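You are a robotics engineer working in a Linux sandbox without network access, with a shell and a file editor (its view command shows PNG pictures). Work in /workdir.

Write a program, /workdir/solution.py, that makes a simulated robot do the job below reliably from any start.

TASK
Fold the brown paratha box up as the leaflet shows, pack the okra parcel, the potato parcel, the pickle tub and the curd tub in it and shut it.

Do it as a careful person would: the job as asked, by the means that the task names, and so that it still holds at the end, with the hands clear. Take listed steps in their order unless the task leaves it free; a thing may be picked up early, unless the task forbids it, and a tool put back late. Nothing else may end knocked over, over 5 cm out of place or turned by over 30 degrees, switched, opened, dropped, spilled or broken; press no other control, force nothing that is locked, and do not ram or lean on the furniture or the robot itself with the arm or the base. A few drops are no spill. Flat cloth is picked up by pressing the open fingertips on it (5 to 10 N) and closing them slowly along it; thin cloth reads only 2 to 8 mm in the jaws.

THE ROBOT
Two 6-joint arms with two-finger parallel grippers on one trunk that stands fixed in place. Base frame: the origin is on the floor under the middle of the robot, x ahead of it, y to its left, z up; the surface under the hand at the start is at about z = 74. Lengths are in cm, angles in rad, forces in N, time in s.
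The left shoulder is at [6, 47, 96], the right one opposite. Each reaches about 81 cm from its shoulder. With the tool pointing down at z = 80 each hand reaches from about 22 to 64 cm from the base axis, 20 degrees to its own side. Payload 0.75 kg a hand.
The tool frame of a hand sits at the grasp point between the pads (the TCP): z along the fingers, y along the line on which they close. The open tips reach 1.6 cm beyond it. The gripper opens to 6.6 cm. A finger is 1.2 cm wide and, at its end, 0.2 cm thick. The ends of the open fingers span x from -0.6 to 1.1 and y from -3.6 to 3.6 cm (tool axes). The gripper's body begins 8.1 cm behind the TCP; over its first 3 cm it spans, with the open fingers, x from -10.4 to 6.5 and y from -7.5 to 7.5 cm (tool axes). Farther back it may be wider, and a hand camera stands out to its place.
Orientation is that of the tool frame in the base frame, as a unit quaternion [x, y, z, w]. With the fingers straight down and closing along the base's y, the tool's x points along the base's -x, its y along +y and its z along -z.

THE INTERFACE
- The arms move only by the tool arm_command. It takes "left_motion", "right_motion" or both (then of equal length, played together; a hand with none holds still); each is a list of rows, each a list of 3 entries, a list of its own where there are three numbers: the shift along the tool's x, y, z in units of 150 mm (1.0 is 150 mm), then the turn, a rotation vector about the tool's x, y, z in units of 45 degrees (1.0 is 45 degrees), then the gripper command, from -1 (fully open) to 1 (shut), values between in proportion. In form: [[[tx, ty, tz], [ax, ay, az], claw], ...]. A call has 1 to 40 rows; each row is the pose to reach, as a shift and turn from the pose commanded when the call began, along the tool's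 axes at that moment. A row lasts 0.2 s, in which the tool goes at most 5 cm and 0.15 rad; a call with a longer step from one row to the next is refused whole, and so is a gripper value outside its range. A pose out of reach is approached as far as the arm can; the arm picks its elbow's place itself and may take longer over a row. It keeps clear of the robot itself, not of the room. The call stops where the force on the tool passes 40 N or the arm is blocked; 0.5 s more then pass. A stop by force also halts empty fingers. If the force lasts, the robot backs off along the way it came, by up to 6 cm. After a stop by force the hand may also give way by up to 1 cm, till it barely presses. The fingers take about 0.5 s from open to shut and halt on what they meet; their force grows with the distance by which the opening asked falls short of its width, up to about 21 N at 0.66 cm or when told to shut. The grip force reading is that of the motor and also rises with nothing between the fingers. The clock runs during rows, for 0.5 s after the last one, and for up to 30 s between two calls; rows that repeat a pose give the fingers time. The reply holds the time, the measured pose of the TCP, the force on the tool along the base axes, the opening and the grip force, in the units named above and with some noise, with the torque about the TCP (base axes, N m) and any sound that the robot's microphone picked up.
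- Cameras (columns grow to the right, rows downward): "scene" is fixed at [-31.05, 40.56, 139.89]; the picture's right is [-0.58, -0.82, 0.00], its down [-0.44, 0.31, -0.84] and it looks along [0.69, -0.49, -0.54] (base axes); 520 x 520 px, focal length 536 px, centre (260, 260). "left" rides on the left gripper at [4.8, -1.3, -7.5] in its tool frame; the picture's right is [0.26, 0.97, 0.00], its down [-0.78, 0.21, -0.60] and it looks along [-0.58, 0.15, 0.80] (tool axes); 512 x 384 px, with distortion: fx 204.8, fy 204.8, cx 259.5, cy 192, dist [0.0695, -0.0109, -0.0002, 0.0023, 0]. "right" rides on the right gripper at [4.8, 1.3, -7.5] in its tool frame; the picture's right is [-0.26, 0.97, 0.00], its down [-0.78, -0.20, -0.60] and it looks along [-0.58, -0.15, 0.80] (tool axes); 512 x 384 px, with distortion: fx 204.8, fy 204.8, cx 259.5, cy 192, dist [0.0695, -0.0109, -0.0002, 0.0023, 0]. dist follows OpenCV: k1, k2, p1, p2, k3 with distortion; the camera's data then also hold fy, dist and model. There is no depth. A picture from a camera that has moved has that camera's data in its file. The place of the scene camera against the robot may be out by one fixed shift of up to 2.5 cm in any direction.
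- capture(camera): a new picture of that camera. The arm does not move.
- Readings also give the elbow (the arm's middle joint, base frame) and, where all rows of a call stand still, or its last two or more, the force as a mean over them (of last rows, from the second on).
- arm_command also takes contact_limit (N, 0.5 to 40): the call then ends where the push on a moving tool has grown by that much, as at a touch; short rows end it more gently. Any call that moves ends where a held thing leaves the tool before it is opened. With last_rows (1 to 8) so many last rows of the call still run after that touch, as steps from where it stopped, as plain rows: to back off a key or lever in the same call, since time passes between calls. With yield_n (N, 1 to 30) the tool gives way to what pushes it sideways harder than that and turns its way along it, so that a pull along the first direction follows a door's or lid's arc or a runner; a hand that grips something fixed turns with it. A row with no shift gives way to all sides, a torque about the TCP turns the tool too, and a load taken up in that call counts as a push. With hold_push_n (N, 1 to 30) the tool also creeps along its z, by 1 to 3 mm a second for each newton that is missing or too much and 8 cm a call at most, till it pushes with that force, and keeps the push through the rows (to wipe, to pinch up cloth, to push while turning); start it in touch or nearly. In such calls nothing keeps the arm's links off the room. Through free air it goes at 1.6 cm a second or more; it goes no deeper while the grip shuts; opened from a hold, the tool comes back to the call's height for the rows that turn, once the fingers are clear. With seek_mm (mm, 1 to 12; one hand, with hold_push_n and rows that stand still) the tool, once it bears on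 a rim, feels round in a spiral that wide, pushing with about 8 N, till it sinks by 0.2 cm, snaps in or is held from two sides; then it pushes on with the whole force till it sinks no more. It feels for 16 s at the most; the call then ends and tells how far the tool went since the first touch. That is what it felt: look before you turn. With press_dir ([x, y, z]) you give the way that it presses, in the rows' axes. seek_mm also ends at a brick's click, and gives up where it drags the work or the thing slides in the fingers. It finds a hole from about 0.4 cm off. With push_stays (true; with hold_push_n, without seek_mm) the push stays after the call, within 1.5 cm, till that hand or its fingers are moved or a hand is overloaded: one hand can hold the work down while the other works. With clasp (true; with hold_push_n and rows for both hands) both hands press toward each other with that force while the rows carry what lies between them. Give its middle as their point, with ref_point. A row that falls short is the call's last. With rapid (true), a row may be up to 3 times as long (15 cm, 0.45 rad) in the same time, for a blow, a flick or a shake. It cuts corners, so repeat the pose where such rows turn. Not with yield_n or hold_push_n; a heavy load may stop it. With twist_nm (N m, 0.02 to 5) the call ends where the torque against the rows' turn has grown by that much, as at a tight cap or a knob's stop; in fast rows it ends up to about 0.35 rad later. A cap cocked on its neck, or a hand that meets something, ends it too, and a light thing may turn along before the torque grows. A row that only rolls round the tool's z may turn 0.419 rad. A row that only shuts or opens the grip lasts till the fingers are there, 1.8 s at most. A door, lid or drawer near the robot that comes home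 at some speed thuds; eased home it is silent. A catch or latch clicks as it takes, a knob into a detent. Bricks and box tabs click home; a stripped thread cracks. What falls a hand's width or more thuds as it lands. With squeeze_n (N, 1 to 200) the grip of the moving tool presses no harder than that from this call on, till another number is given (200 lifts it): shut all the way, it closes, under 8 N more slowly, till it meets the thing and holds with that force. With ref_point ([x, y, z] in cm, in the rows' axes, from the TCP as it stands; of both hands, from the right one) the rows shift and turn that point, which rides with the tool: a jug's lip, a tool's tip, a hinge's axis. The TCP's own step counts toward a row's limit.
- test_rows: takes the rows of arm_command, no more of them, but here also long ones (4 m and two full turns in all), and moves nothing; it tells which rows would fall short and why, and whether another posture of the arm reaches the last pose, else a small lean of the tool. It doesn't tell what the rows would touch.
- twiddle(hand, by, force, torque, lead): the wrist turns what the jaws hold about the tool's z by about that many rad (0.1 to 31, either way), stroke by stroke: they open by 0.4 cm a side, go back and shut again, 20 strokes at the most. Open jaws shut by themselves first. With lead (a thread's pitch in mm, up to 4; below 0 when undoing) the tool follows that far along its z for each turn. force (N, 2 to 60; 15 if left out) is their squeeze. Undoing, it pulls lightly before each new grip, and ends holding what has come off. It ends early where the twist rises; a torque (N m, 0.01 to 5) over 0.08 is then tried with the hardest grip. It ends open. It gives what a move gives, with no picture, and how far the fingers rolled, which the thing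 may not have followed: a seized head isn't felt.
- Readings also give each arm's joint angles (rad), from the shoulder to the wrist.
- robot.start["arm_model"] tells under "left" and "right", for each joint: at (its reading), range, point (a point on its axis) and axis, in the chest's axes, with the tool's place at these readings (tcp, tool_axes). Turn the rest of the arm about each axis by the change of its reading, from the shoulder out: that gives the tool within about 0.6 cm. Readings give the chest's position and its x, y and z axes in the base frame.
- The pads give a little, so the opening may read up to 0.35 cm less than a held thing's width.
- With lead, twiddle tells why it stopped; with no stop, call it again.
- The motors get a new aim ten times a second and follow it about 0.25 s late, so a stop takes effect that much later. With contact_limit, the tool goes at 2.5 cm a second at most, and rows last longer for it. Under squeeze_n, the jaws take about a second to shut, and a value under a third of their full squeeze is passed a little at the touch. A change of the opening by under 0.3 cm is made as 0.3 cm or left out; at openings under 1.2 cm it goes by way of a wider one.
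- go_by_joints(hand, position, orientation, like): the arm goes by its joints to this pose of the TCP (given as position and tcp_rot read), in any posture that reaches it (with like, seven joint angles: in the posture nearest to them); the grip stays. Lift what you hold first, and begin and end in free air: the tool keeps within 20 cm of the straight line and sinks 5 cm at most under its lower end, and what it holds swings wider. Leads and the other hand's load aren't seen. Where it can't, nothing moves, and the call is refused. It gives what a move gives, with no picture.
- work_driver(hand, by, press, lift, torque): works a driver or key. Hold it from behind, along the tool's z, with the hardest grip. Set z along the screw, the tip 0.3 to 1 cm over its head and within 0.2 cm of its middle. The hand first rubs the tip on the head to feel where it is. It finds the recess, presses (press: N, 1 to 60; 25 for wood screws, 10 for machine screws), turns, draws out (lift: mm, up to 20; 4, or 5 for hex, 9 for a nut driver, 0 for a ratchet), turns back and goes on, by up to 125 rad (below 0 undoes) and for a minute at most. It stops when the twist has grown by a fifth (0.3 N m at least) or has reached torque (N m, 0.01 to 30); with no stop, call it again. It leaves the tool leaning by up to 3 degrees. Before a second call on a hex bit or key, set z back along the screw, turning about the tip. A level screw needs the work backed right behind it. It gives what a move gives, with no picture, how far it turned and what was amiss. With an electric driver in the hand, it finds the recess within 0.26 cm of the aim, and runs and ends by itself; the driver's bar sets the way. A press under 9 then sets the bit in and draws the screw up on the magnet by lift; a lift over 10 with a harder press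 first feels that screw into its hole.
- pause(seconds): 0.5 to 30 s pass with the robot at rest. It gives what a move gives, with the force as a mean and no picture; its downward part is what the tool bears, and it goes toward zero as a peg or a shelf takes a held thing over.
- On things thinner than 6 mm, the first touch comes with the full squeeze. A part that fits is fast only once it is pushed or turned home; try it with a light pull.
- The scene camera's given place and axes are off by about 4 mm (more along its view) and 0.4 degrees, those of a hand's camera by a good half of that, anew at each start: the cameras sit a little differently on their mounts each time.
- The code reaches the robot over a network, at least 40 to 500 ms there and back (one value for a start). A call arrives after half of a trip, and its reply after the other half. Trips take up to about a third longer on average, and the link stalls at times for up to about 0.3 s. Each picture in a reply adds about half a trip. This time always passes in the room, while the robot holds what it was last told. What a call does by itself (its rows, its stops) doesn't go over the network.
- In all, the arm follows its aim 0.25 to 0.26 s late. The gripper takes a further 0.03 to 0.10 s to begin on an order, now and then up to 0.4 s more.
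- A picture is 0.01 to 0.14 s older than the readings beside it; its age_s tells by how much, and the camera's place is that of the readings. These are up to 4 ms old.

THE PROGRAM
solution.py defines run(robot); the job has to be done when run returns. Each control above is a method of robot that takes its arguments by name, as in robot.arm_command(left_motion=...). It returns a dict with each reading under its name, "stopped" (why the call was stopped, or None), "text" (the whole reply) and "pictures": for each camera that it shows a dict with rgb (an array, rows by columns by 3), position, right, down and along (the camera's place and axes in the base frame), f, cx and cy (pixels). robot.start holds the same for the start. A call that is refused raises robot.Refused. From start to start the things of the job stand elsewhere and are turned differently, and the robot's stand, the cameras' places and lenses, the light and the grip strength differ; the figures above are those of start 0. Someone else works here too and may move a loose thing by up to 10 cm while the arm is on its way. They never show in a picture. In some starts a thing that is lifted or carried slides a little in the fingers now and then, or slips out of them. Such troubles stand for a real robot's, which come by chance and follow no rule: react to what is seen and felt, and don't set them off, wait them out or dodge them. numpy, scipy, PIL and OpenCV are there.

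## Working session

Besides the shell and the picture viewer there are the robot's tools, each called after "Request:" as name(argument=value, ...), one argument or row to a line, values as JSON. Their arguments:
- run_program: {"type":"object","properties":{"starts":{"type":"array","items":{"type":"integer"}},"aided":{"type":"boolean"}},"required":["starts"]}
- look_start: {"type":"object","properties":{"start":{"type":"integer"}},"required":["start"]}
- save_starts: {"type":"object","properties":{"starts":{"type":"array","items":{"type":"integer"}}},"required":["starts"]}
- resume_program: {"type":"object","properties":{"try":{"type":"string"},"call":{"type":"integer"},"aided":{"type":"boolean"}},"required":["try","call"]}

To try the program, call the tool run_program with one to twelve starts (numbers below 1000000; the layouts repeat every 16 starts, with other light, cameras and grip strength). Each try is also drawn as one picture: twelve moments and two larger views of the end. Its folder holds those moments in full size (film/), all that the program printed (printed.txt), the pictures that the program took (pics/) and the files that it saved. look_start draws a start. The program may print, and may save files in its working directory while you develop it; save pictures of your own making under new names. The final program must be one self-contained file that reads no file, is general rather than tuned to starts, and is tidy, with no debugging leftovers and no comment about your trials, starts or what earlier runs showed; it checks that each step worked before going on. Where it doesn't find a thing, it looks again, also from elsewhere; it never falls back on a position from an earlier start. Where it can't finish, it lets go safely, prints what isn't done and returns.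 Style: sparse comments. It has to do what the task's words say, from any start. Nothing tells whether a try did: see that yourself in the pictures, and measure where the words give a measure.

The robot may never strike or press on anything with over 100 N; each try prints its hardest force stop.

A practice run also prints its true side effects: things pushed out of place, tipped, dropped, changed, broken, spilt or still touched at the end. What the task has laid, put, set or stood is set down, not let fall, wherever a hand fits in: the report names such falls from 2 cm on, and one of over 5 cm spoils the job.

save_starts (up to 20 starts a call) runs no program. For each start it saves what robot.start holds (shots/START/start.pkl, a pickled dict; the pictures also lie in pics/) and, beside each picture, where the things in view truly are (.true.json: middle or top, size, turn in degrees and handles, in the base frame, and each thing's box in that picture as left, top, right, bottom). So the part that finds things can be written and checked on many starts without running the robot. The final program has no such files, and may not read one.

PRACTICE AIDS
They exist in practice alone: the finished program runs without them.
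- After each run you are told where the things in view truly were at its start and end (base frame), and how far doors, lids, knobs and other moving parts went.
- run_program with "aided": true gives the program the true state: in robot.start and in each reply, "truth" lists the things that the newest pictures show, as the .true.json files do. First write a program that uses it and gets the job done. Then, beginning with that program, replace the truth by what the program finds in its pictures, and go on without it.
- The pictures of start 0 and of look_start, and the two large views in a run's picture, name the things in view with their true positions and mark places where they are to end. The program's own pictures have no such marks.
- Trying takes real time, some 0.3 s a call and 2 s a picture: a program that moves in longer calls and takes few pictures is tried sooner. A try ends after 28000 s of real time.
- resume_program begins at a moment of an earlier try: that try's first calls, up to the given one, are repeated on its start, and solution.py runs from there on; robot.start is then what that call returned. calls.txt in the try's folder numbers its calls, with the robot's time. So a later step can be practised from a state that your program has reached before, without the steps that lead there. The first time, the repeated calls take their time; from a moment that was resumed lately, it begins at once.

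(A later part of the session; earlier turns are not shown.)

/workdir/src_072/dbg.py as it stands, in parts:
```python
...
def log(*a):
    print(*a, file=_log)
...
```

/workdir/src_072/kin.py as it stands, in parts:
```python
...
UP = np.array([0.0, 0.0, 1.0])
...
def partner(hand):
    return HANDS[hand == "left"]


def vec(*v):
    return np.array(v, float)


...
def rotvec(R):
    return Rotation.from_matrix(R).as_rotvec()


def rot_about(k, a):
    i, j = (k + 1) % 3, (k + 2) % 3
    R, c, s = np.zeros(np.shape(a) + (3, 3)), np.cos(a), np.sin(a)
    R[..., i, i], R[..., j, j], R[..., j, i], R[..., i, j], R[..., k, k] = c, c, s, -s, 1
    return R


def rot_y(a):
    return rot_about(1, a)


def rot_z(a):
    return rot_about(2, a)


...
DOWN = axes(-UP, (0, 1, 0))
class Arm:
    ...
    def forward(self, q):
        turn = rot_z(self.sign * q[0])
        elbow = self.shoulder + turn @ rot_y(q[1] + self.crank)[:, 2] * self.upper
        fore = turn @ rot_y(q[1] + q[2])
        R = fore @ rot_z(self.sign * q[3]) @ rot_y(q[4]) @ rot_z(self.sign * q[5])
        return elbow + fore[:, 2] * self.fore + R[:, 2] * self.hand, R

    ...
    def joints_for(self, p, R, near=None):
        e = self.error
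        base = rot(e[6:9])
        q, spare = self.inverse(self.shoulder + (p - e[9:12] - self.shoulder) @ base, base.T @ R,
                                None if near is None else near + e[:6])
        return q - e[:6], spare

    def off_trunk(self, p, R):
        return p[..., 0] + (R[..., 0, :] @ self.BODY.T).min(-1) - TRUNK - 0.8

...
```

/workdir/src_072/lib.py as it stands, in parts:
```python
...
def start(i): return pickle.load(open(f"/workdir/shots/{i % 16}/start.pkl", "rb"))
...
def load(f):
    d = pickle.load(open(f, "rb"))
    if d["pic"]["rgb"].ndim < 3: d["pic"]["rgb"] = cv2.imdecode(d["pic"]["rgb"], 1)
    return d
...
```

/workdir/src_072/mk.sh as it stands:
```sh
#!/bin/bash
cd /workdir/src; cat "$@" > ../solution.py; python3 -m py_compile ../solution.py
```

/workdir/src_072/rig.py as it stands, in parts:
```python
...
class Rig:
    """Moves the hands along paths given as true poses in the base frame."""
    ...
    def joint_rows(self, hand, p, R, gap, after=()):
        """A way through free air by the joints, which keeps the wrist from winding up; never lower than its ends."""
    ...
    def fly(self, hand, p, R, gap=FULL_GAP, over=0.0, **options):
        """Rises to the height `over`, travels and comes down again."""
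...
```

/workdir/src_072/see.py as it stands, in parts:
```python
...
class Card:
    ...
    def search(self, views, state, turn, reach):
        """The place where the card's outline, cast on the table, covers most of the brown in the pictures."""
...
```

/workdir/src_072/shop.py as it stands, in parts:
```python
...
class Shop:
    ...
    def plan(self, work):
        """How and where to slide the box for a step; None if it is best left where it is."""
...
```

```bash
cd /workdir/src; ./lg.py 074 9 92 132 ls | cut -c1-190; grep -m2 -A0 "^123 \|^122 " /workdir/runs/074_start9/log.txt | cut -c1-400; sed -n '121,125p' /workdir/runs/074_start9/calls.txt | cut -c1-300
```

```text
92 r4 12.8,5.1,2.5 e0.4,0.1,0.6 F0,0,2 g4.99/0  | 25.6,-28.6 -13 
93 r3 12.5,4.7,1.4 e0.1,-0.3,-0.4 F2,1,8 g4.99/0  | 25.6,-28.6 -13 
94 r3 12.6,5.2,9.7 e0.1,0.2,0.1 F-0,0,-3 g4.99/0  | 25.4,-28.6 -13 
PLAN 94 fold the left side here (20, 5) slack 1.1 room 5.5
95 r3 11.9,5.4,15.6 e0.1,0.1,0.1 F-2,-4,-0 g6.5/0  | 25.4,-28.6 -13 
SEE 96 r1 share 1.00 [ 25.28 -28.83] -13 err [-0.12 -0.23] -0.4
97 r5 12.0,5.0,2.3 e0.0,-0.1,0.2 F-1,-1,3 g6.5/0  | 25.4,-28.6 -13 
98 r1 11.9,5.0,2.0 e-0.0,-0.1,-0.0 F-1,-1,2 g6.5/0  | 25.4,-28.6 -13 
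99 r2 11.9,5.0,1.4 e-0.1,-0.1,-0.1 F-6,-6,9 g6.45/0  | 25.4,-28.6 -13 
100 r2 11.9,5.0,1.3 e-0.1,-0.1,-0.2 F-2,-2,19 g6.42/0  | 25.4,-28.6 -13 
101 r1 11.8,5.0,1.3 e-0.1,-0.1,-0.2 F2,3,14 g6.42/0  | 25.4,-28.6 -13 
102 r1 11.8,5.0,1.3 e-0.1,-0.1,-0.2 F1,3,14 g6.42/0  | 25.4,-28.6 -13 
103 r1 11.9,5.0,1.3 e-0.0,-0.1,-0.3 F4,4,11 g6.47/0  | 25.4,-28.6 -13 
104 r1 11.9,5.0,1.3 e-0.1,-0.1,-0.3 F2,4,10 g6.47/0  | 25.4,-28.6 -13 
105 r1 11.9,5.1,1.3 e-0.1,-0.0,-0.3 F2,5,13 g6.47/0  | 25.4,-28.6 -13 
106 r3 11.8,5.1,1.4 e0.1,-0.0,-0.2 F3,1,7 g5.93/8  | 25.4,-28.6 -13 ls=1
107 r7 11.7,5.1,1.7 e0.0,-0.0,-0.3 F4,3,13 g5.8/4  | 25.3,-28.6 -13 ls=9
108 r3 11.9,5.1,2.0 e-0.1,-0.0,-0.2 F3,4,10 g6.27/0  | 25.2,-28.6 -13 
109 r4 11.7,5.2,1.9 e0.2,0.0,0.0 F-3,-4,2 g4.94/0  | 25.3,-28.6 -13 
110 r3 11.6,5.1,1.5 e0.2,-0.0,-0.3 F-0,0,15 g4.94/0  | 25.3,-28.6 -13 
111 r3 11.6,5.5,9.4 e0.1,0.2,-0.1 F2,3,-2 g4.94/0  | 25.2,-28.7 -13 
PLAN 111 fold the left side here (20, 5) slack -0.2 room 4.3 -> [ 29. -26. -13.4] (15, -2)
112 r5 0.4,-1.4,15.5 e0.3,0.4,-0.0 F1,3,0 g6.55/0  | 25.2,-28.7 -13 
SEE 113 r1 share 1.00 [ 25.19 -28.99] -14 err [-0.01 -0.29] -0.6
114 r4 0.1,-1.9,2.6 e0.0,0.1,0.0 F1,0,2 g0.49/0  | 25.2,-28.7 -13 
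115 r11 0.1,-1.8,2.0 e-3.0,-3.6,0.3 F1,1,2 g0.49/0 right hand out of reach, approached as f | 25.2,-28.7 -13 
BALK 115 [' File "solution.py", line 966, in slide', ' self.move(*ways[:1] * 3, *ways[1:], step=1.0, push=-8 * UP)', ' ~~~~~~~~~^^^^^^^^^^^^^^^^^^^^^^
116 r5 0.0,-2.0,2.7 e-0.1,-0.1,-0.1 F1,1,-3 g6.55/0  | 25.2,-28.7 -13 
117 r5 0.1,-1.1,11.0 e-0.0,-0.2,0.0 F1,0,-3 g6.55/0  | 25.2,-28.7 -13 
PLAN 117 fold the left side here (20, 5) slack -0.3 room 4.2 -> [ 29. -26. -13.61] (15, -2)
119 r2 -0.1,-2.3,15.6 e-0.1,-0.3,0.1 F-0,1,-4 g6.55/0  | 25.2,-28.7 -13 
SEE 121 r1 share 1.00 [ 25.23 -28.99] -14 err [ 0.03 -0.29] -0.6
122 r4 0.1,-2.1,2.7 e0.0,-0.2,0.2 F1,1,2 g0.47/0  | 25.2,-28.7 -13 
123 r11 0.1,-2.2,2.1 e-3.0,-4.0,0.4 F1,1,2 g0.47/0 right hand out of reach, approached as f | 25.2,-28.7 -13 
BALK 123 [' File "solution.py", line 966, in slide', ' self.move(*ways[:1] * 3, *ways[1:], step=1.0, push=-8 * UP)', ' ~~~~~~~~~^^^^^^^^^^^^^^^^^^^^^^
124 r5 0.0,-2.3,2.7 e-0.1,-0.1,-0.2 F2,2,-4 g6.5/0  | 25.2,-28.7 -13 
125 r5 -0.0,-1.2,10.7 e-0.1,-0.1,-0.3 F1,-0,-4 g6.5/0  | 25.2,-28.7 -13 
PLAN 125 fold the left side here (20, 5) slack -0.2 room 4.2 -> [ 29. -26. -13.57] (15, -2)
127 r2 -0.1,-2.1,15.4 e-0.2,-0.2,-0.1 F1,1,-3 g6.5/0  | 25.2,-28.7 -13 
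SEE 129 r1 share 1.00 [ 25.17 -29.01] -14 err [-0.03 -0.31] -0.6
130 r4 -0.1,-2.1,2.5 e-0.1,-0.1,-0.0 F1,2,2 g0.44/0  | 25.2,-28.7 -13 
131 r11 -0.1,-2.2,2.1 e-3.1,-4.0,0.5 F1,-0,3 g0.44/0 right hand out of reach, approached as f | 25.2,-28.7 -13 
BALK 131 [' File "solution.py", line 966, in slide', ' self.move(*ways[:1] * 3, *ways[1:], step=1.0, push=-8 * UP)', ' ~~~~~~~~~^^^^^^^^^^^^^^^^^^^^^^
132 r5 -0.1,-2.2,2.9 e-0.0,-0.0,-0.1 F1,2,-3 g6.47/0  | 25.2,-28.7 -13 
122 t180.4 r 4 at [ 24.84 -30.81  76.7 ] err [ 0.01 -0.17  0.17] [-0.1  0.3 -0.1] F [1.3 0.6 2.2] gap 0.47 0.1 | [25.2, -28.7, 74.1] -13  
123 t181.3 r 11 at [ 24.8  -30.84  76.11] err [-3.8  -3.19  0.42] [-0.   0.2  0. ] F [0.8 1.  2.1] gap 0.47 0.2 right hand out of reach, approached as far as the arm can: row 1 (row 1: the arm would meet the robot's body;  | [25.2, -28.7, 74.1] -13  
121 178.8 s capture
122 180.4 s arm_command
123 181.3 s arm_command
124 183.4 s arm_command
125 185.1 s arm_command
```

```bash
cd /workdir/src; cat kin.py room.py; grep -h "^PLAN" /workdir/runs/0{68,69,72,73,74}_start*/log.txt | grep -E "\-> .*\((-?[0-9]+), (-?[0-9]+)\)$" | wc -l;  grep -c "line 9.., in slide" /workdir/runs/0{68,69,72,73,74}_start*/log.txt | grep -v ":0"
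```

```text
import collections
import copy
import itertools
import math
import re

import cv2
import numpy as np
from scipy.ndimage import distance_transform_edt, map_coordinates, maximum_filter
from scipy.optimize import least_squares
from scipy.spatial.transform import Rotation

cv2.setNumThreads(1)

HANDS = ("left", "right")
UP = np.array([0.0, 0.0, 1.0])
TABLE = 74.0
TRUNK = 17.4
FULL_GAP = 6.6


def partner(hand):
    return HANDS[hand == "left"]


def vec(*v):
    return np.array(v, float)


def unit(v):
    v = np.asarray(v, float)
    return v / np.linalg.norm(v)


def rot(v):
    return cv2.Rodrigues(np.asarray(v, float).reshape(3, 1))[0]


def rotvec(R):
    return Rotation.from_matrix(R).as_rotvec()


def rot_about(k, a):
    i, j = (k + 1) % 3, (k + 2) % 3
    R, c, s = np.zeros(np.shape(a) + (3, 3)), np.cos(a), np.sin(a)
    R[..., i, i], R[..., j, j], R[..., j, i], R[..., i, j], R[..., k, k] = c, c, s, -s, 1
    return R


def rot_y(a):
    return rot_about(1, a)


def rot_z(a):
    return rot_about(2, a)


def polar(degrees):
    return vec(math.cos(math.radians(degrees)), math.sin(math.radians(degrees)))


def wrap(a):
    return (a + math.pi) % (2 * math.pi) - math.pi


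def axes(z, y):
    """Tool orientation with the fingers along z, closing as nearly as possible along y."""
    z = unit(z)
    y = unit(np.asarray(y, float) - z * np.dot(y, z))
    return np.column_stack([np.cross(y, z), y, z])


DOWN = axes(-UP, (0, 1, 0))


class Arm:
    """Kinematics of one arm; `error` holds joint offsets, base turn and shift, camera turn and shift."""

    USED = [0, 1, 3, 4, 5, 6]
    STIFFNESS = np.array([7000.0, 24000.0, 20000.0, 12000.0, 16000.0, 3000.0])
    BODY = np.array([(x, y, z) for x, y in ((-10.4, 0), (6.5, 0), (2.5, 7.5), (2.5, -7.5), (-2.5, 7.5), (-2.5, -7.5))
                     for z in (-8.1, -12)])

    def __init__(self, hand, start):
        model = start["arm_model"][hand]
        points = np.array(model["point"])
        self.sign = -1.0 if hand == "left" else 1.0
        self.shoulder = points[1] + np.round(start["chest position"], 1)
        self.upper = np.linalg.norm(points[3] - points[1])
        self.fore = np.linalg.norm(points[5] - points[3])
        self.hand = np.linalg.norm(np.array(model["tcp"]) - points[5])
        elbow = points[3] - points[1]
        heading = self.sign * model["at"][0]
        reach = elbow[0] * math.cos(heading) + elbow[1] * math.sin(heading)
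        self.crank = math.atan2(reach, elbow[2]) - model["at"][1]
        self.range = np.array(model["range"])[self.USED]
        self.error = np.zeros(18)

    def forward(self, q):
        turn = rot_z(self.sign * q[0])
        elbow = self.shoulder + turn @ rot_y(q[1] + self.crank)[:, 2] * self.upper
        fore = turn @ rot_y(q[1] + q[2])
        R = fore @ rot_z(self.sign * q[3]) @ rot_y(q[4]) @ rot_z(self.sign * q[5])
        return elbow + fore[:, 2] * self.fore + R[:, 2] * self.hand, R

    def inverse(self, p, R, near=None):
        """Joint angles with the elbow up, and the reach that is left over."""
        d = p - R[..., 2] * self.hand - self.shoulder
        heading, slope = np.arctan2(d[..., 1], d[..., 0]), np.arctan2(np.hypot(d[..., 0], d[..., 1]), d[..., 2])
        spare = self.upper + self.fore - np.linalg.norm(d, axis=-1)
        far = self.upper + self.fore - np.maximum(spare, 0.15)
        inner = [np.arccos(np.clip((a * a + far * far - b * b) / (2 * a * far), -1, 1))
                 for a, b in ((self.upper, self.fore), (self.fore, self.upper))]
        lift, fore = slope - inner[0] - self.crank, slope + inner[1]
        W = (rot_z(heading) @ rot_y(fore)).swapaxes(-1, -2) @ R
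        roll, spin = np.arctan2(W[..., 1, 2], W[..., 0, 2]), np.arctan2(W[..., 2, 1], -W[..., 2, 0])
        bend = np.arccos(np.clip(W[..., 2, 2], -1, 1))
        q = np.stack([self.sign * heading, lift, fore - lift, self.sign * roll, bend, self.sign * spin], -1)
        if near is not None:
            flipped = np.r_[q[:3], q[3] + math.pi, -bend, q[5] + math.pi]
            q = min((near + wrap(o - near) for o in (q, flipped)), key=lambda o: np.abs(o - near).sum())
        return q, spare

    def give(self, q, force, at):
        """How far the soft joints must be driven past q to push with this force at a point of the tool."""
        p, R = self.forward(q)
        moved = [self.forward(q + d) for d in 1e-5 * np.eye(6)]
        return np.array([force @ (p1 - p + (R1 - R) @ at) for p1, R1 in moved]) / 1e-5 / self.STIFFNESS

    def droop(self, q):
        """How far the joints must be driven past q to bear the weight of the arm, and to overcome their friction."""
        fore = rot_y(q[1] + q[2])
        hand = fore @ rot_z(self.sign * q[3]) @ rot_y(q[4]) * self.hand
        out = vec(self.upper * math.sin(q[1] + self.crank), self.fore * fore[0, 2], hand[0, 2])
        weight = vec(0, -out @ (0.24, 0.5, 0.15), -out @ (0, 0.18, 0.15), 0, 0.27 * hand[2, 0], 0)
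        return weight / 1e3, vec(3.2, max(0.72 * abs(weight[1]) - 1.8, 5), 6.2, 2.8, 2.8, 2.3) / 1e3

    def true_pose(self, q, error=None):
        e = self.error if error is None else error
        p, R = self.forward(q + e[:6])
        base = rot(e[6:9])
        return self.shoulder + base @ (p - self.shoulder) + e[9:12], base @ R

    def joints_for(self, p, R, near=None):
        e = self.error
        base = rot(e[6:9])
        q, spare = self.inverse(self.shoulder + (p - e[9:12] - self.shoulder) @ base, base.T @ R,
                                None if near is None else near + e[:6])
        return q - e[:6], spare

    def off_trunk(self, p, R):
        return p[..., 0] + (R[..., 0, :] @ self.BODY.T).min(-1) - TRUNK - 0.8

    def slack(self, p, R):
        """By about how many cm a pose is clear of the limits of the arm; takes arrays of poses too."""
        q, spare = self.joints_for(p, R)
        limits = 14 * np.minimum(q - self.range[:, 0], self.range[:, 1] - q).min(-1) - 0.2
        wrist = 12 * np.minimum(q[..., 4] - 0.3, 2.0 - np.abs(q[..., 3]))
        return np.minimum.reduce([spare - 0.3, limits, wrist, self.off_trunk(p, R)])

    def corrected(self, q, p, R, error=None):
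        """The true place of a frame on the gripper that reads as (p, R) at joint angles q."""
        p0, R0 = self.forward(q)
        p1, R1 = self.true_pose(q, error)
        return p1 + R1 @ R0.T @ (p - p0), R1 @ R0.T @ R

    def camera(self, q, p, R, error=None):
        e = self.error if error is None else error
        p, R = self.corrected(q, p, R, e)
        return p + R @ e[15:18], R @ rot(e[12:15])


class Room:
    """A map of the table: its near edge, and how far each place is from what stands on it."""

    CELLS = np.mgrid[0:101, -100:61, TABLE:TABLE + 1].transpose(1, 2, 3, 0)[:, :, 0]
    HAND = np.vstack([Arm.BODY, [(0.4, 3.5, 1.6), (0.4, -3.5, 1.6), (0.4, 5, -3), (0.4, -5, -3)]])

    def __init__(self, views, card):
        seen, bare, brown = (sum(view.sample(getattr(view, kind), view.project(self.CELLS)) > 0.5 for view in views)
                             for kind in ("clear", "bare", "evidence"))
        table = bare > 0.3 * seen
        under = card.hidden((self.CELLS - UP).reshape(-1, 3), card.at(0, 0, 1e4), card.state).reshape(seen.shape)
        free = table | ((cv2.dilate(np.uint8(under), np.ones((5, 5))) > 0) & (bare + brown > 0.5 * seen))
        self.edge = np.median(cv2.medianBlur(np.uint8(free), 3)[:, 30:130].argmax(0))
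        free[:int(self.edge) + 3] = True
        free = cv2.morphologyEx(cv2.medianBlur(np.uint8(free), 3), cv2.MORPH_CLOSE, np.ones((3, 3)))
        free = cv2.morphologyEx(free, cv2.MORPH_OPEN, np.ones((5, 5))) > 0
        self.distance = np.where(free, distance_transform_edt(free) - 0.5, 0.5 - distance_transform_edt(~free))

    def clearance(self, points):
        """Takes things to rise from their outline no more steeply than the leaflet's stand."""
        level = map_coordinates(self.distance, [points[..., 0], points[..., 1] + 100], order=1, mode="nearest")
        return (level + 0.73 * (points[..., 2] - TABLE)).min(-1)

    def hand_slack(self, arm, p, R):
        points = p[..., None, :] + self.HAND @ R.swapaxes(-1, -2)
        backed = np.where(points[..., 2] < TABLE + 0.6, points[..., 0] - self.edge - 1, np.inf).min(-1)
        inboard = 77 - np.abs(p[..., 1] - arm.hand * R[..., 1, 2])
        return np.minimum.reduce([arm.slack(p, R), self.clearance(points) - 0.5, backed, inboard])

    def box_slack(self, points):
        off_trunk = np.where(points[..., 2] > TABLE + 0.7, points[..., 0] - TRUNK - 1.2, np.inf).min(-1)
        return np.minimum.reduce([self.clearance(points) - 0.5, off_trunk, points[..., 0].mean(-1) - self.edge - 3.5])
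46
/workdir/runs/074_start9/log.txt:16grep: /workdir/runs/069_start*/log.txt: No such file or directory
grep: /workdir/runs/069_start*/log.txt: No such file or directory
```

```bash
cd /workdir/src; grep -h "out of reach" /workdir/runs/0{6,7}*_start*/log.txt | sed -E 's/.*(left|right) hand out of reach, approached as far as the arm can: row [0-9]+ \(row [0-9]+: ([^|]*).*/\1 \2/' | cut -c1-60 | sort | uniq -c | sort -rn | head; grep -c "out of reach" /workdir/runs/0{6,7}*_start*/log.txt | grep -v ":0"; python3 - <<'EOF'
import pickle,glob,numpy as np
exec(open('/workdir/src/lib.py').read()) if False else None
EOF
cat lib.py | head -40
```

```text
    168 right the arm would meet the robot's body;  
     59 right joint 2 at its end (1 is at the shoul 
     16 right joint 2 at its end (1 is at the shoul stopped in row 2
     14 right joint 2 at its end (1 is at the shoul stopped in row 3
      8 right the arm would meet the other arm; sho 
      8 left joint 2 at its end (1 is at the should 
/workdir/runs/065_start8/log.txt:6
/workdir/runs/068_start12/log.txt:33
/workdir/runs/068_start14/log.txt:6
/workdir/runs/068_start18/log.txt:1
/workdir/runs/068_start22/log.txt:2
/workdir/runs/068_start9/log.txt:6
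/workdir/runs/072_start24/log.txt:4
/workdir/runs/072_start26/log.txt:6
/workdir/runs/072_start28/log.txt:34
/workdir/runs/072_start31/log.txt:20
/workdir/runs/072_start35/log.txt:2
/workdir/runs/072_start36/log.txt:6
/workdir/runs/072_start37/log.txt:6
/workdir/runs/072_start38/log.txt:26
/workdir/runs/073_start10/log.txt:1
/workdir/runs/073_start11/log.txt:1
/workdir/runs/073_start15/log.txt:1
/workdir/runs/073_start3/log.txt:1
/workdir/runs/073_start5/log.txt:1
/workdir/runs/073_start6/log.txt:2
/workdir/runs/073_start9/log.txt:16
/workdir/runs/074_start0/log.txt:6
/workdir/runs/074_start1/log.txt:14
/workdir/runs/074_start2/log.txt:19
/workdir/runs/074_start28/log.txt:28
/workdir/runs/074_start3/log.txt:2
/workdir/runs/074_start31/log.txt:4
/workdir/runs/074_start35/log.txt:3
/workdir/runs/074_start9/log.txt:16
"""Offline harness."""
import os, sys, pickle, glob, time, json
D = os.path.dirname(os.path.abspath(__file__))
for _f in os.environ.get("PARTS", "kin.py rig.py see.py eyes.py room.py shop.py works.py items.py pack.py job.py").split():
    if os.path.exists(f"{D}/{_f}"): exec(compile(open(f"{D}/{_f}").read(), _f, "exec"))
np.set_printoptions(precision=2, suppress=True, linewidth=200)
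def start(i): return pickle.load(open(f"/workdir/shots/{i % 16}/start.pkl", "rb"))
class Fake:
    def __init__(s, i): s.start = start(i)
def load(f):
    d = pickle.load(open(f, "rb"))
    if d["pic"]["rgb"].ndim < 3: d["pic"]["rgb"] = cv2.imdecode(d["pic"]["rgb"], 1)
    return d
def true_state(card, T):
    b = T["brown paratha box"]; s = np.zeros(len(card.state))
    s[:2] = b["centre"][:2]; s[5] = wrap(math.radians(b["yaw"] + 180))
    for n in card.NAMES[1:]:
        if n in T: s[card.index(n)] = math.radians(T[n].get("now", 0))
    return s
def replay(run, i, last=20):
    fs = sorted(glob.glob(f"/workdir/runs/{run:03d}_start{i}/p*.pkl"))[:last]
    ds = [load(f) for f in fs]
    rig = Rig(Fake(i)); E = Eyes(rig)
    for h in HANDS: rig.arms[h].error = ds[-1]["error"][h]
    E.card.state = ds[-1]["state"]
    V = [View(d["pic"], rig.arms[d["pic"]["camera"]], E.tints[d["pic"]["camera"]]) for d in ds if d["pic"]["camera"] in HANDS]
    return rig, E, V, ds[-1]["truth"]
def view_of(f, i):
    d = load(f); h = d["pic"]["camera"]; arm = Arm(h, start(i)); arm.error = d["error"][h]
    return View(d["pic"], arm, d["tints"].astype(float)), d
def draw(card, view, state=None, scale=1.5, extra=()):
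    im = cv2.resize(view.rgb[:, :, ::-1] * (0.6 + 0.4 * view.clear[..., None]), None, fx=scale, fy=scale, interpolation=cv2.INTER_CUBIC).clip(0, 255).astype(np.uint8)
    for s, col in [(card.state if state is None else state, (0, 255, 0))] + [(e, (0, 0, 255)) for e in extra]:
        for q in card.outline_in(view, s)[1]: cv2.circle(im, tuple(int(v) for v in np.round((q + .5) * scale - .5)), 1, col, -1)
    return im[::-1, ::-1].copy()
def sheet(ims, cols, out="/workdir/v/m.png"):
    ims = list(ims) + [ims[0] * 0] * (-len(ims) % cols)
    cv2.imwrite(out, np.vstack([np.hstack(ims[i:i + cols]) for i in range(0, len(ims), cols)]))
```

```bash
cd /workdir/src; cat > o1.py <<'EOF'
import sys,glob,re,collections
for d in sorted(glob.glob("/workdir/runs/0[67]*_start*")):
    try: L=open(d+"/log.txt").read().split("\n")
    except: continue
    ck=0; plan=""; seen=collections.Counter(); out=[]
    for i,l in enumerate(L):
        if l.startswith("CK"): ck=int(l.split()[1])
        if l.startswith("PLAN"): plan=re.sub(r"\s+"," ",l[5:])
        if "out of reach" in l:
            why=re.search(r"row (\d+) \(row \d+: (.{25})",l)
            at=re.search(r"(\w) (\d+) at \[(.*?)\]",l)
            nxt=next((x for x in L[i+1:i+2] if x.startswith("BALK")),"")
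            fn=" ".join(re.findall(r"line \d+, in (\w+)",nxt))
            key=(ck,why[2] if why else "?",fn)
            seen[key]+=1
            if seen[key]==1: out.append((key,l.split()[0],at[1],at[2],why[1] if why else "",re.sub(r"\s+"," ",at[3]),plan[:70]))
    for key,*rest in out: print(d.split("/")[-1],seen[key],"ck%d"%key[0],key[1][-18:],key[2],*rest)
EOF
python3 o1.py | cut -c1-190
```

```text
065_start8 6 ck5  at its end (1 is   462 r 2 1  49.24 -12.46 80.1  418 roll the front wall over and latch it here (-25, 12) slack 0.4 roo
068_start12 1 ck1  would meet the ro  116 r 4 4 32.41 -6.48 75.55 102 fold the left side here (20, 5) slack -0.1 room 3.4
068_start12 14 ck3  at its end (1 is  take go 190 r 1 1 27.5 7.65 75.54 186 fold the inner wall here (10, -2) slack -1.4 room 3.1
068_start12 14 ck4  at its end (1 is  take go 266 r 5 5 30.02 6.71 78.92 263 fold the front wall here (20, 0) slack 1.9 room 4.1
068_start12 4 ck5  would meet the ro do move 340 r 2 1  25.47 -16.99 76.03 335 roll the front wall over and latch it here (-15, 0) slack -0.6 roo
068_start14 3 ck10  would meet the ot do move 1069 r 12 4  33.59 -18.98 84.51 1054 shut the lid with its flaps inside here (0,) slack 1.6 room 4.7
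068_start14 3 ck10  would meet the ot  1071 r 6 1  33.64 -18.65 86.21 1054 shut the lid with its flaps inside here (0,) slack 1.6 room 4.7
068_start18 1 ck8  at its end (1 is  do move 945 l 2 1 34.99 -8.57 75.76 935 raise the back wall here (-35, 0) slack 0.4 room 2.9
068_start22 2 ck10  would meet the ot do move 1023 r 12 3  32.06 -13.43 84.59 991 shut the lid with its flaps inside here (0,) slack 2.0 room 4.9
068_start9 6 ck1  would meet the ro  128 r 4 3  31.72 -24.9 75.53 114 fold the left side here (20, 5) slack -1.3 room 2.4
072_start24 3 ck5  at its end (1 is   642 r 3 2  48.44 -12.38 81.02 564 roll the front wall over and latch it here (-33, 12) slack -3.3 ro
072_start24 1 ck7  at its end (1 is  do move 1233 l 2 1 42.87 -4.07 75.94 1223 set the back ears square here (-35, -12, 25) slack 0.2 room 5.7
072_start26 6 ck5  at its end (1 is   738 r 3 2  48.11 -12.84 80.77 663 roll the front wall over and latch it here (-25, 12) slack -0.3 ro
072_start28 12 ck1  would meet the ro  102 r 4 4 33.81 -6.61 75.68 90 fold the left side here (0, 5) slack 0.8 room 4.9
072_start28 22 ck5  at its end (1 is   576 r 3 2 41.63 -8.89 80.9  522 roll the front wall over and latch it here (-33, 12) slack -4.5 ro
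072_start31 20 ck6  would meet the ro take go 555 r 5 5  24.97 -33.5 77.38 552 fold the right lid wing here (20, 2) slack 0.2 room 3.4
072_start35 2 ck1  would meet the ro  139 r 4 1  33.19 -31.05 75.62 117 fold the left side here (20, -2) slack -0.2 room 4.9 -> [ 29. -29.
072_start36 6 ck5  at its end (1 is   549 r 2 1  48.54 -12.79 80.73 495 roll the front wall over and latch it here (-33, 12) slack -2.1 ro
072_start37 4 ck8  at its end (1 is  do move 1068 l 2 1 32.01 -8.74 76.02 1053 raise the back wall here (-25, 0) slack -1.8 room -1.1 -> [ 33. -
072_start37 2 ck8  at its end (1 is  do go 1145 l 1 1 27.8 -8.39 77.12 1134 set the back ears square here (-12, -12, 25) slack -1.0 room 0.5
072_start38 2 ck1  would meet the ro  90 r 10 1  25.94 -11.11 76.54 86 fold the right side here (0, -2) slack 0.5 room 0.4
072_start38 15 ck5  at its end (1 is   505 r 2 1  43.18 -10.37 80.73 455 roll the front wall over and latch it here (-25, 12) slack -4.4 ro
072_start38 9 ck6  would meet the ro take go 860 r 5 5  25.19 -30.79 76.94 859 fold the right lid wing here (0, 2) slack 0.2 room 2.0
073_start10 1 ck0  would meet the ro trial go 80 r 5 3  23.01 -17.31 81.42 
073_start11 1 ck0  at its end (1 is  trial go 320 r 5 4 46.59 1.56 79.53 
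073_start15 1 ck0  would meet the ro  55 r 4 3  25.81 -49.33 75.45 
073_start3 1 ck0  would meet the ro trial go 93 r 1 1  25.16 -37.89 76.43 
073_start5 1 ck0  at its end (1 is  trial go 229 r 5 5 55.57 -9.11 76.93 
073_start6 1 ck0  would meet the ro trial go 116 r 5 4  23.74 -14.38 80.58 
073_start6 1 ck0  at its end (1 is  trial go 368 r 5 5 31.35 5.79 77.06 
073_start9 16 ck0  would meet the ro  168 r 2 1  21.13 -15.3 75.51 
074_start0 4 ck0  would meet the ro  281 r 2 1  25.83 -30.96 75.46 275 fold the right side here (0, 2) slack 1.0 room 4.9
074_start0 2 ck0  would meet the ro trial 311 r 1 1  25.8 -34.54 76.11 304 fold the right side here (-10, -2) slack 0.7 room 4.3
074_start1 7 ck0  would meet the ro  198 r 2 1  25.9 -34.6 75.57 192 fold the right side here (10, 2) slack 0.9 room 4.2
074_start1 6 ck0  would meet the ro trial 199 r 1 1  25.9 -34.6 75.57 192 fold the right side here (10, 2) slack 0.9 room 4.2
074_start1 1 ck0  would meet the ro trial go 336 r 5 5  25.2 -60.09 76.44 333 fold the right lid wing here (0, 2) slack 0.2 room 4.5
074_start2 10 ck0  would meet the ro trial 276 r 1 1  26.1 -29.41 75.52 270 fold the right side here (0, 2) slack 0.8 room 4.2
074_start2 9 ck0  would meet the ro  301 r 2 1  25.72 -29.98 75.53 296 fold the right side here (10, 2) slack 0.6 room 4.1
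074_start28 21 ck0  would meet the ro  148 r 4 1 34.5 -7.55 75.48 135 fold the left side here (0, 5) slack 1.0 room 4.9
074_start28 6 ck0  would meet the ro trial 297 r 1 1  25.68 -21.24 76.05 286 fold the right side here (-10, 2) slack 0.6 room 4.9
074_start28 1 ck0  would meet the ro trial go 322 r 5 5  25.28 -25.37 76.88 317 fold the right side here (-10, -2) slack 0.2 room 4.3
074_start3 1 ck0  would meet the ro  230 r 2 1  25.73 -35.35 75.42 222 fold the right side here (0, -2) slack 0.7 room 4.2
074_start3 1 ck0  would meet the ro trial go 243 r 5 5  25.21 -35.22 76.43 238 fold the right side here (0, -2) slack 0.4 room 4.5
074_start31 2 ck0  would meet the ro  294 r 2 1  25.63 -24.1 75.63 290 fold the right side here (0, 5) slack 0.7 room 5.1
074_start31 2 ck0  would meet the ro trial 296 r 1 1  25.58 -24.13 75.54 290 fold the right side here (0, 5) slack 0.7 room 5.1
074_start35 2 ck0  would meet the ro  276 r 2 1  25.5 -28.48 75.82 271 fold the right side here (20, 2) slack 0.3 room 3.0
074_start35 1 ck0  would meet the ro trial 278 r 1 1  25.45 -28.48 75.75 271 fold the right side here (20, 2) slack 0.3 room 3.0
074_start9 16 ck0  would meet the ro slide move 115 r 11 1  24.87 -30.52 75.98 111 fold the left side here (20, 5) slack -0.2 room 4.3 -> [ 29. -26. 
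```

```bash
cd /workdir/src; ls probes; grep -l test_rows -r /workdir --include=*.py | head; grep -l "test_rows" /workdir/runs/*/calls.txt | head; grep -h -m1 "would meet the robot" /workdir/runs/0[0-3]*/printed.txt | head -5 | cut -c1-600
```

```text
pick1.py
pick2.py
/workdir/dev/e15.py
/workdir/runs/030_start1/solution.py
/workdir/runs/030_start1/calls.txt
```

```bash
cd /workdir; cat dev/e15.py | tail -50; ls runs/030_start1; head -c 3000 runs/030_start1/printed.txt
```

```text
import re
def run(robot):
    r = DRig(robot); h = "right"
    r.move("left", ((25, 55, 110), DOWN))
    r.move(h, ((42, -30, 90), axes(-UP, (1, 0, 0))))
    def probe(R, y, z, x0=42):
        p0, R0 = r.aim[h]
        P = [vec(x0, y, 92), vec(x0, y, z)] + [vec(x, y, z) for x in np.arange(36, 17.4, -0.5)]
        rows = [[(R0.T @ (p - p0) / 15).tolist(), (rotvec(R0.T @ R) * 4 / math.pi).tolist(), -1] for p in P]
        t = robot.test_rows(right_motion=rows)["text"]
        m = re.search(r"rows? (\d+)", t)
        why = "body" if "body" in t[:200] else t[:120]
        return ("%.1f %s" % (P[int(m.group(1)) - 1][0], why)) if m else t[:80]
    for name, R in (("close-x,long+y", axes(-UP, (-1, 0, 0))), ("close-x,long-y", axes(-UP, (1, 0, 0))), ("close-y,long+x", DOWN), ("close-y,long-x", axes(-UP, (0, -1, 0))),
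                    ("diag", axes(-UP, (1, 1, 0))), ("lean48in", axes((math.sin(.84), 0, -math.cos(.84)), (1, 0, 0))), ("lean48in'", axes((math.sin(.84), 0, -math.cos(.84)), (-1, 0, 0)))):
        for z in (75.5, 80):
            log("T", name, z, [(y, probe(R, y, z)) for y in (-60, -47, -35, -25, -15, -5)])
    p0, R0 = r.aim[h]
    log("T", robot.test_rows(right_motion=[[(R0.T @ (vec(x, -30, 75.5) - p0) / 15).tolist(), [0, 0, 0], -1] for x in (40, 30, 24, 22)])["text"])
calls.txt
film
film.png
log.txt
pics
printed.txt
solution.py
trace.pkl
```

```bash
cd /workdir; cut -c1-700 runs/030_start1/log.txt | tail -22 | sed 's/joint 2 at its end[^)]*)/J2/g' | cut -c1-400; python3 - <<'EOF'
import pickle
s=pickle.load(open('/workdir/shots/0/start.pkl','rb'))
import numpy as np
np.set_printoptions(precision=2,suppress=True)
m=s['arm_model']['right']
for k in m: print(k,np.array(m[k]).tolist())
print(s['chest position'])
EOF
```

```text
1 t3.6 l 15 at [ 24.79  55.12 109.39] err [-0.21  0.12 -0.61] [-1.3  0.7 -0.2] F [-1.7 -1.5 -3.3] gap 6.59 0.1 
2 t7.9 r 18 at [ 41.95 -29.84  89.83] err [-0.05  0.16 -0.17] [ 0.2 -0.  -0.4] F [-0.4  0.4  1.6] gap 6.59 0.0 
T close-x,long+y 75.5 [(-60, '42.0 right hand would fall short: row 1, 2, 3, 4, 5, 6, 7, 8, 9, 10, 11, 12, 13, 14, 15, 16, 17, 18, 19, 20, 21, 22, 23, 24, '), (-47, '42.0 right hand would fall short: row 1, 2, 3, 4, 5, 6, 7, 8, 9, 10, 11, 12, 13, 14, 15, 16, 17, 18, 19, 20, 21, 22, 23, 24, '), (-35, '42.0 right hand would fall short: row 1, 2, 3, 4, 5, 6, 7, 8, 9, 10, 11, 12, 13, 14, 15, 16, 17, 1
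T close-x,long+y 80 [(-60, '42.0 right hand would fall short: row 1, 2, 3, 4, 5, 6, 7, 8, 9, 10, 11, 12, 13, 14, 15, 16, 17, 18, 19, 20, 21, 22, 23, 24, '), (-47, '42.0 right hand would fall short: row 1, 2, 3, 4, 5, 6, 7, 8, 9, 10, 11, 12, 13, 14, 15, 16, 17, 18, 19, 20, 21, 22, 23, 24, '), (-35, '42.0 right hand would fall short: row 1, 2, 3, 4, 5, 6, 7, 8, 9, 10, 11, 12, 13, 14, 15, 16, 17, 18,
T close-x,long-y 75.5 [(-60, '24.5 body'), (-47, '24.5 body'), (-35, '24.5 body'), (-25, '24.5 body'), (-15, '24.5 body'), (-5, '24.5 body')]
T close-x,long-y 80 [(-60, '22.5 body'), (-47, '23.5 body'), (-35, '22.5 body'), (-25, '22.5 body'), (-15, '22.5 body'), (-5, '22.5 body')]
T close-y,long+x 75.5 [(-60, '23.0 body'), (-47, '23.0 body'), (-35, '23.0 body'), (-25, '23.0 body'), (-15, '23.0 body'), (-5, '23.0 body')]
T close-y,long+x 80 [(-60, '19.0 body'), (-47, '22.0 body'), (-35, '19.0 body'), (-25, '19.0 body'), (-15, '18.5 body'), (-5, '18.5 body')]
T close-y,long-x 75.5 [(-60, '19.5 body'), (-47, '42.0 right hand would fall short: row 1, 2, 3, 19, 20, 21, 22, 23, 24, 25, 26, 27, 28, 29, 30, 31, 32, 33, 34, 35, 36, 37, 38'), (-35, '42.0 right hand would fall short: row 1, 2, 3, 4, 5, 6, 7, 8, 9, 10, 11, 12, 13, 14, 15, 16, 17, 18, 19, 20, 21, 22, 23, 24, '), (-25, '42.0 right hand would fall short: row 1, 2, 3, 4, 5, 6, 7, 8, 9, 10, 11, 12, 1
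T close-y,long-x 80 [(-60, '19.0 body'), (-47, '42.0 right hand would fall short: row 1, 2, 3, 4, 5, 6, 7, 8, 9, 10, 11, 12, 13, 14, 15, 16, 17, 18, 19, 20, 21, 22, 23, 24, '), (-35, '42.0 right hand would fall short: row 1, 2, 3, 4, 5, 6, 7, 8, 9, 10, 11, 12, 13, 14, 15, 16, 17, 18, 19, 20, 21, 22, 23, 24, '), (-25, '42.0 right hand would fall short: row 1, 2, 3, 4, 5, 6, 7, 8, 9, 10, 11, 12, 13,
T diag 75.5 [(-60, '20.5 body'), (-47, '23.5 body'), (-35, '23.5 body'), (-25, '23.5 body'), (-15, '23.5 body'), (-5, '23.0 body')]
T diag 80 [(-60, '17.5 body'), (-47, '22.5 body'), (-35, '22.0 body'), (-25, '22.0 body'), (-15, '22.0 body'), (-5, '22.0 body')]
T lean48in 75.5 [(-60, '31.0 body'), (-47, '42.0 right hand would fall short: row 1, 2, 3, 4, 5, 6, 7, 8, 9, 10, 11, 12, 13, 14, 15, 16, 17, 18, 19, 20, 21, 22, 23, 24, '), (-35, '42.0 right hand would fall short: row 1, 2, 3, 4, 5, 6, 7, 8, 9, 10, 11, 12, 13, 14, 15, 16, 17, 18, 19, 20, 21, 22, 23, 24, '), (-25, '42.0 right hand would fall short: row 1, 2, 3, 4, 5, 6, 7, 8, 9, 10, 11, 12, 13, 14,
T lean48in 80 [(-60, '29.0 body'), (-47, '42.0 right hand would fall short: row 1, 2, 3, 4, 5, 6, 7, 8, 9, 10, 11, 12, 13, 17, 18, 19, 20, 21, 22, 23, 24, 25, 26, 27, '), (-35, '42.0 right hand would fall short: row 1, 2, 3, 4, 5, 6, 7, 8, 9, 10, 11, 12, 13, 14, 15, 16, 17, 18, 19, 20, 21, 22, 23, 24, '), (-25, '42.0 right hand would fall short: row 1, 2, 3, 4, 5, 6, 7, 8, 9, 10, 11, 12, 13, 14, 1
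T lean48in' 75.5 [(-60, '31.0 body'), (-47, '42.0 right hand would fall short: row 2, 3, 4, 5, 6, 7, 8, 9, 10, 11, 12, 13, 14, 15, 16, 17, 18, 19, 20, 21, 22, 23, 24, 25,'), (-35, '42.0 right hand would fall short: row 1, 2, 3, 4, 5, 6, 7, 8, 9, 10, 11, 12, 13, 14, 15, 16, 17, 18, 19, 20, 21, 22, 23, 24, '), (-25, '42.0 right hand would fall short: row 1, 2, 3, 4, 5, 6, 7, 8, 9, 10, 11, 12, 13, 14
T lean48in' 80 [(-60, '29.0 body'), (-47, '42.0 right hand would fall short: row 2, 3, 4, 5, 6, 7, 8, 9, 10, 11, 12, 13, 14, 15, 16, 17, 18, 19, 20, 21, 22, 23, 24, 25,'), (-35, '42.0 right hand would fall short: row 1, 2, 3, 4, 5, 6, 7, 8, 9, 10, 11, 12, 13, 14, 15, 16, 17, 18, 19, 20, 21, 22, 23, 24, '), (-25, '42.0 right hand would fall short: row 1, 2, 3, 4, 5, 6, 7, 8, 9, 10, 11, 12, 13, 14, 
T right hand would fall short: row 3, 4 (row 3: the arm would meet the robot's body; short by 1.0 cm and 0.0 rad; no clear posture reaches the last pose from here; it does with the tool turned by [0.0, 0.262, 0.0] rad about the base axes)
at [0.96342, 0.55833, 0.0, 0.93358, 0.00209, 1.66609, 0.95714]
range [[-3.05433, 3.05433], [-1.81514, 1.22173], [0.0, 0.0], [0.03491, 3.10669], [-3.05433, 3.05433], [-1.8326, 2.19911], [-3.05433, 3.05433]]
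point [[6.0, -47.0, -4.81], [6.0, -47.0, 0.0], [6.0, -47.0, 0.0], [17.96, -29.8, 22.29], [29.34, -13.43, 23.86], [35.03, -5.24, 24.65], [34.91, -5.37, 14.18]]
axis [[0.0, 0.0, 1.0], [-0.8211, 0.5708, 0.0], [0.0, 0.0, 0.0], [-0.8211, 0.5708, 0.0], [0.569, 0.8186, 0.0788], [-0.8212, 0.5706, 0.0021], [-0.0111, -0.0123, -0.9999]]
slides [False, False, False, False, False, False, False]
tcp [34.81, -5.49, 4.68]
tool_axes [[-0.9999, -0.0055, 0.0104], [-0.0057, 0.9999, -0.0123], [-0.0103, -0.0123, -0.9999]]
[-0.0, -0.01, 95.99]
```

```bash
cd /workdir/src; cat > probes/body.py <<'EOF'

import json, random, time as _t
def run(robot):
    rig = Rig(robot)
    rnd = random.Random(int(1000 * robot.start["right_position"][0]) + int(1000 * robot.start["left_position"][1]))
    out = open("body.txt", "w", buffering=1)
    t0 = _t.time()
    for hand, count in (("right", 260), ("left", 70)):
        other = partner(hand); arm = rig.arms[hand]
        rig.fly(other, vec(25, 60 if other == "left" else -60, 112), DOWN)
        rig.fly(hand, vec(42, -30 if hand == "right" else 30, 95), DOWN)
        n = 0
        while n < count and _t.time() - t0 < 400:
            psi, lean, skew = rnd.uniform(0, 360), rnd.choice((0, 0, 4, 15, 30, 40, 48, 50)) * rnd.choice((1, -1)), rnd.choice((0, 0, 10, 20, 30)) * rnd.choice((1, -1))
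            if rnd.random() < 0.5: psi = rnd.choice((90, 270)) + rnd.uniform(-40, 40)
            R = rot_z(math.radians(psi)) @ rot_about(0, math.radians(lean)) @ DOWN @ rot_y(math.radians(skew))
            y = rnd.uniform(-62, 12) if hand == "right" else rnd.uniform(-20, 50)
            z = rnd.choice((75.3, 75.7, 76.5, 78, 81, 86, 90))
            xs = np.arange(46, 12, -0.4)
            P = np.stack([xs, y + 0 * xs, z + 0 * xs], 1)
            q, spare = arm.joints_for(P, np.broadcast_to(R, (len(P), 3, 3)))
            lim = np.minimum(q - arm.range[:, 0], arm.range[:, 1] - q).min(-1)
            ok = (spare > 0.5) & (lim > 0.02) & (q[:, 4] > 0.25) & (np.abs(q[:, 3]) < 2.1)
            near = np.minimum(arm.off_trunk(P, R), P[:, 0] - 20 * R[0, 2] - 16)
            i = np.argmax(near < 5.5)
            if not ok[i:i + 20].all(): continue
            j = i + 20
            while j < min(i + 31, len(P)) and ok[j]: j += 1
            path = [arm.forward(r[0]) for r in rig.joint_rows(hand, P[i] + 6 * UP, R, 6.6)]
            path = [path[k] for k in np.unique(np.linspace(0, len(path) - 1, 8).round().astype(int))]
            poses = path + [(p, R) for p in P[i:j]]
            p0, R0 = rig.aim[hand]
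            claw = rnd.choice((-1, -1, 1))
            rows = [[(R0.T @ (p - p0) / 15).tolist(), (rotvec(R0.T @ Rr) * 4 / math.pi).tolist(), claw] for p, Rr in poses]
            n += 1
            try: t = robot.test_rows(**{hand + "_motion": rows})["text"]
            except robot.Refused as e: t = "REFUSED " + str(e)
            print(json.dumps(dict(hand=hand, psi=psi, lean=lean, skew=skew, y=y, z=z, xs=xs[i:j].round(2).tolist(), lead=len(path), R=R.tolist(), claw=claw, text=t[:420], t=_t.time() - t0)), file=out)
EOF
./mk.sh kin.py rig.py probes/body.py; python3 - <<'EOF'
import os,sys
os.chdir('/tmp')
src=open('/workdir/solution.py').read()
exec(src)
import pickle
class B:
    Refused=KeyError
    start=pickle.load(open('/workdir/shots/0/start.pkl','rb'))
    def arm_command(s,**k): return dict(s.start,text="",stopped=None)
    def go_by_joints(s,**k): return dict(s.start,text="",stopped=None)
    def test_rows(s,**k):
        assert len(list(k.values())[0])<=40
        return dict(text="ok")
import time; t=time.time(); run(B()); print(time.time()-t, len(open('/tmp/body.txt').readlines()))
EOF
```

```text
1.6024136543273926 330
```

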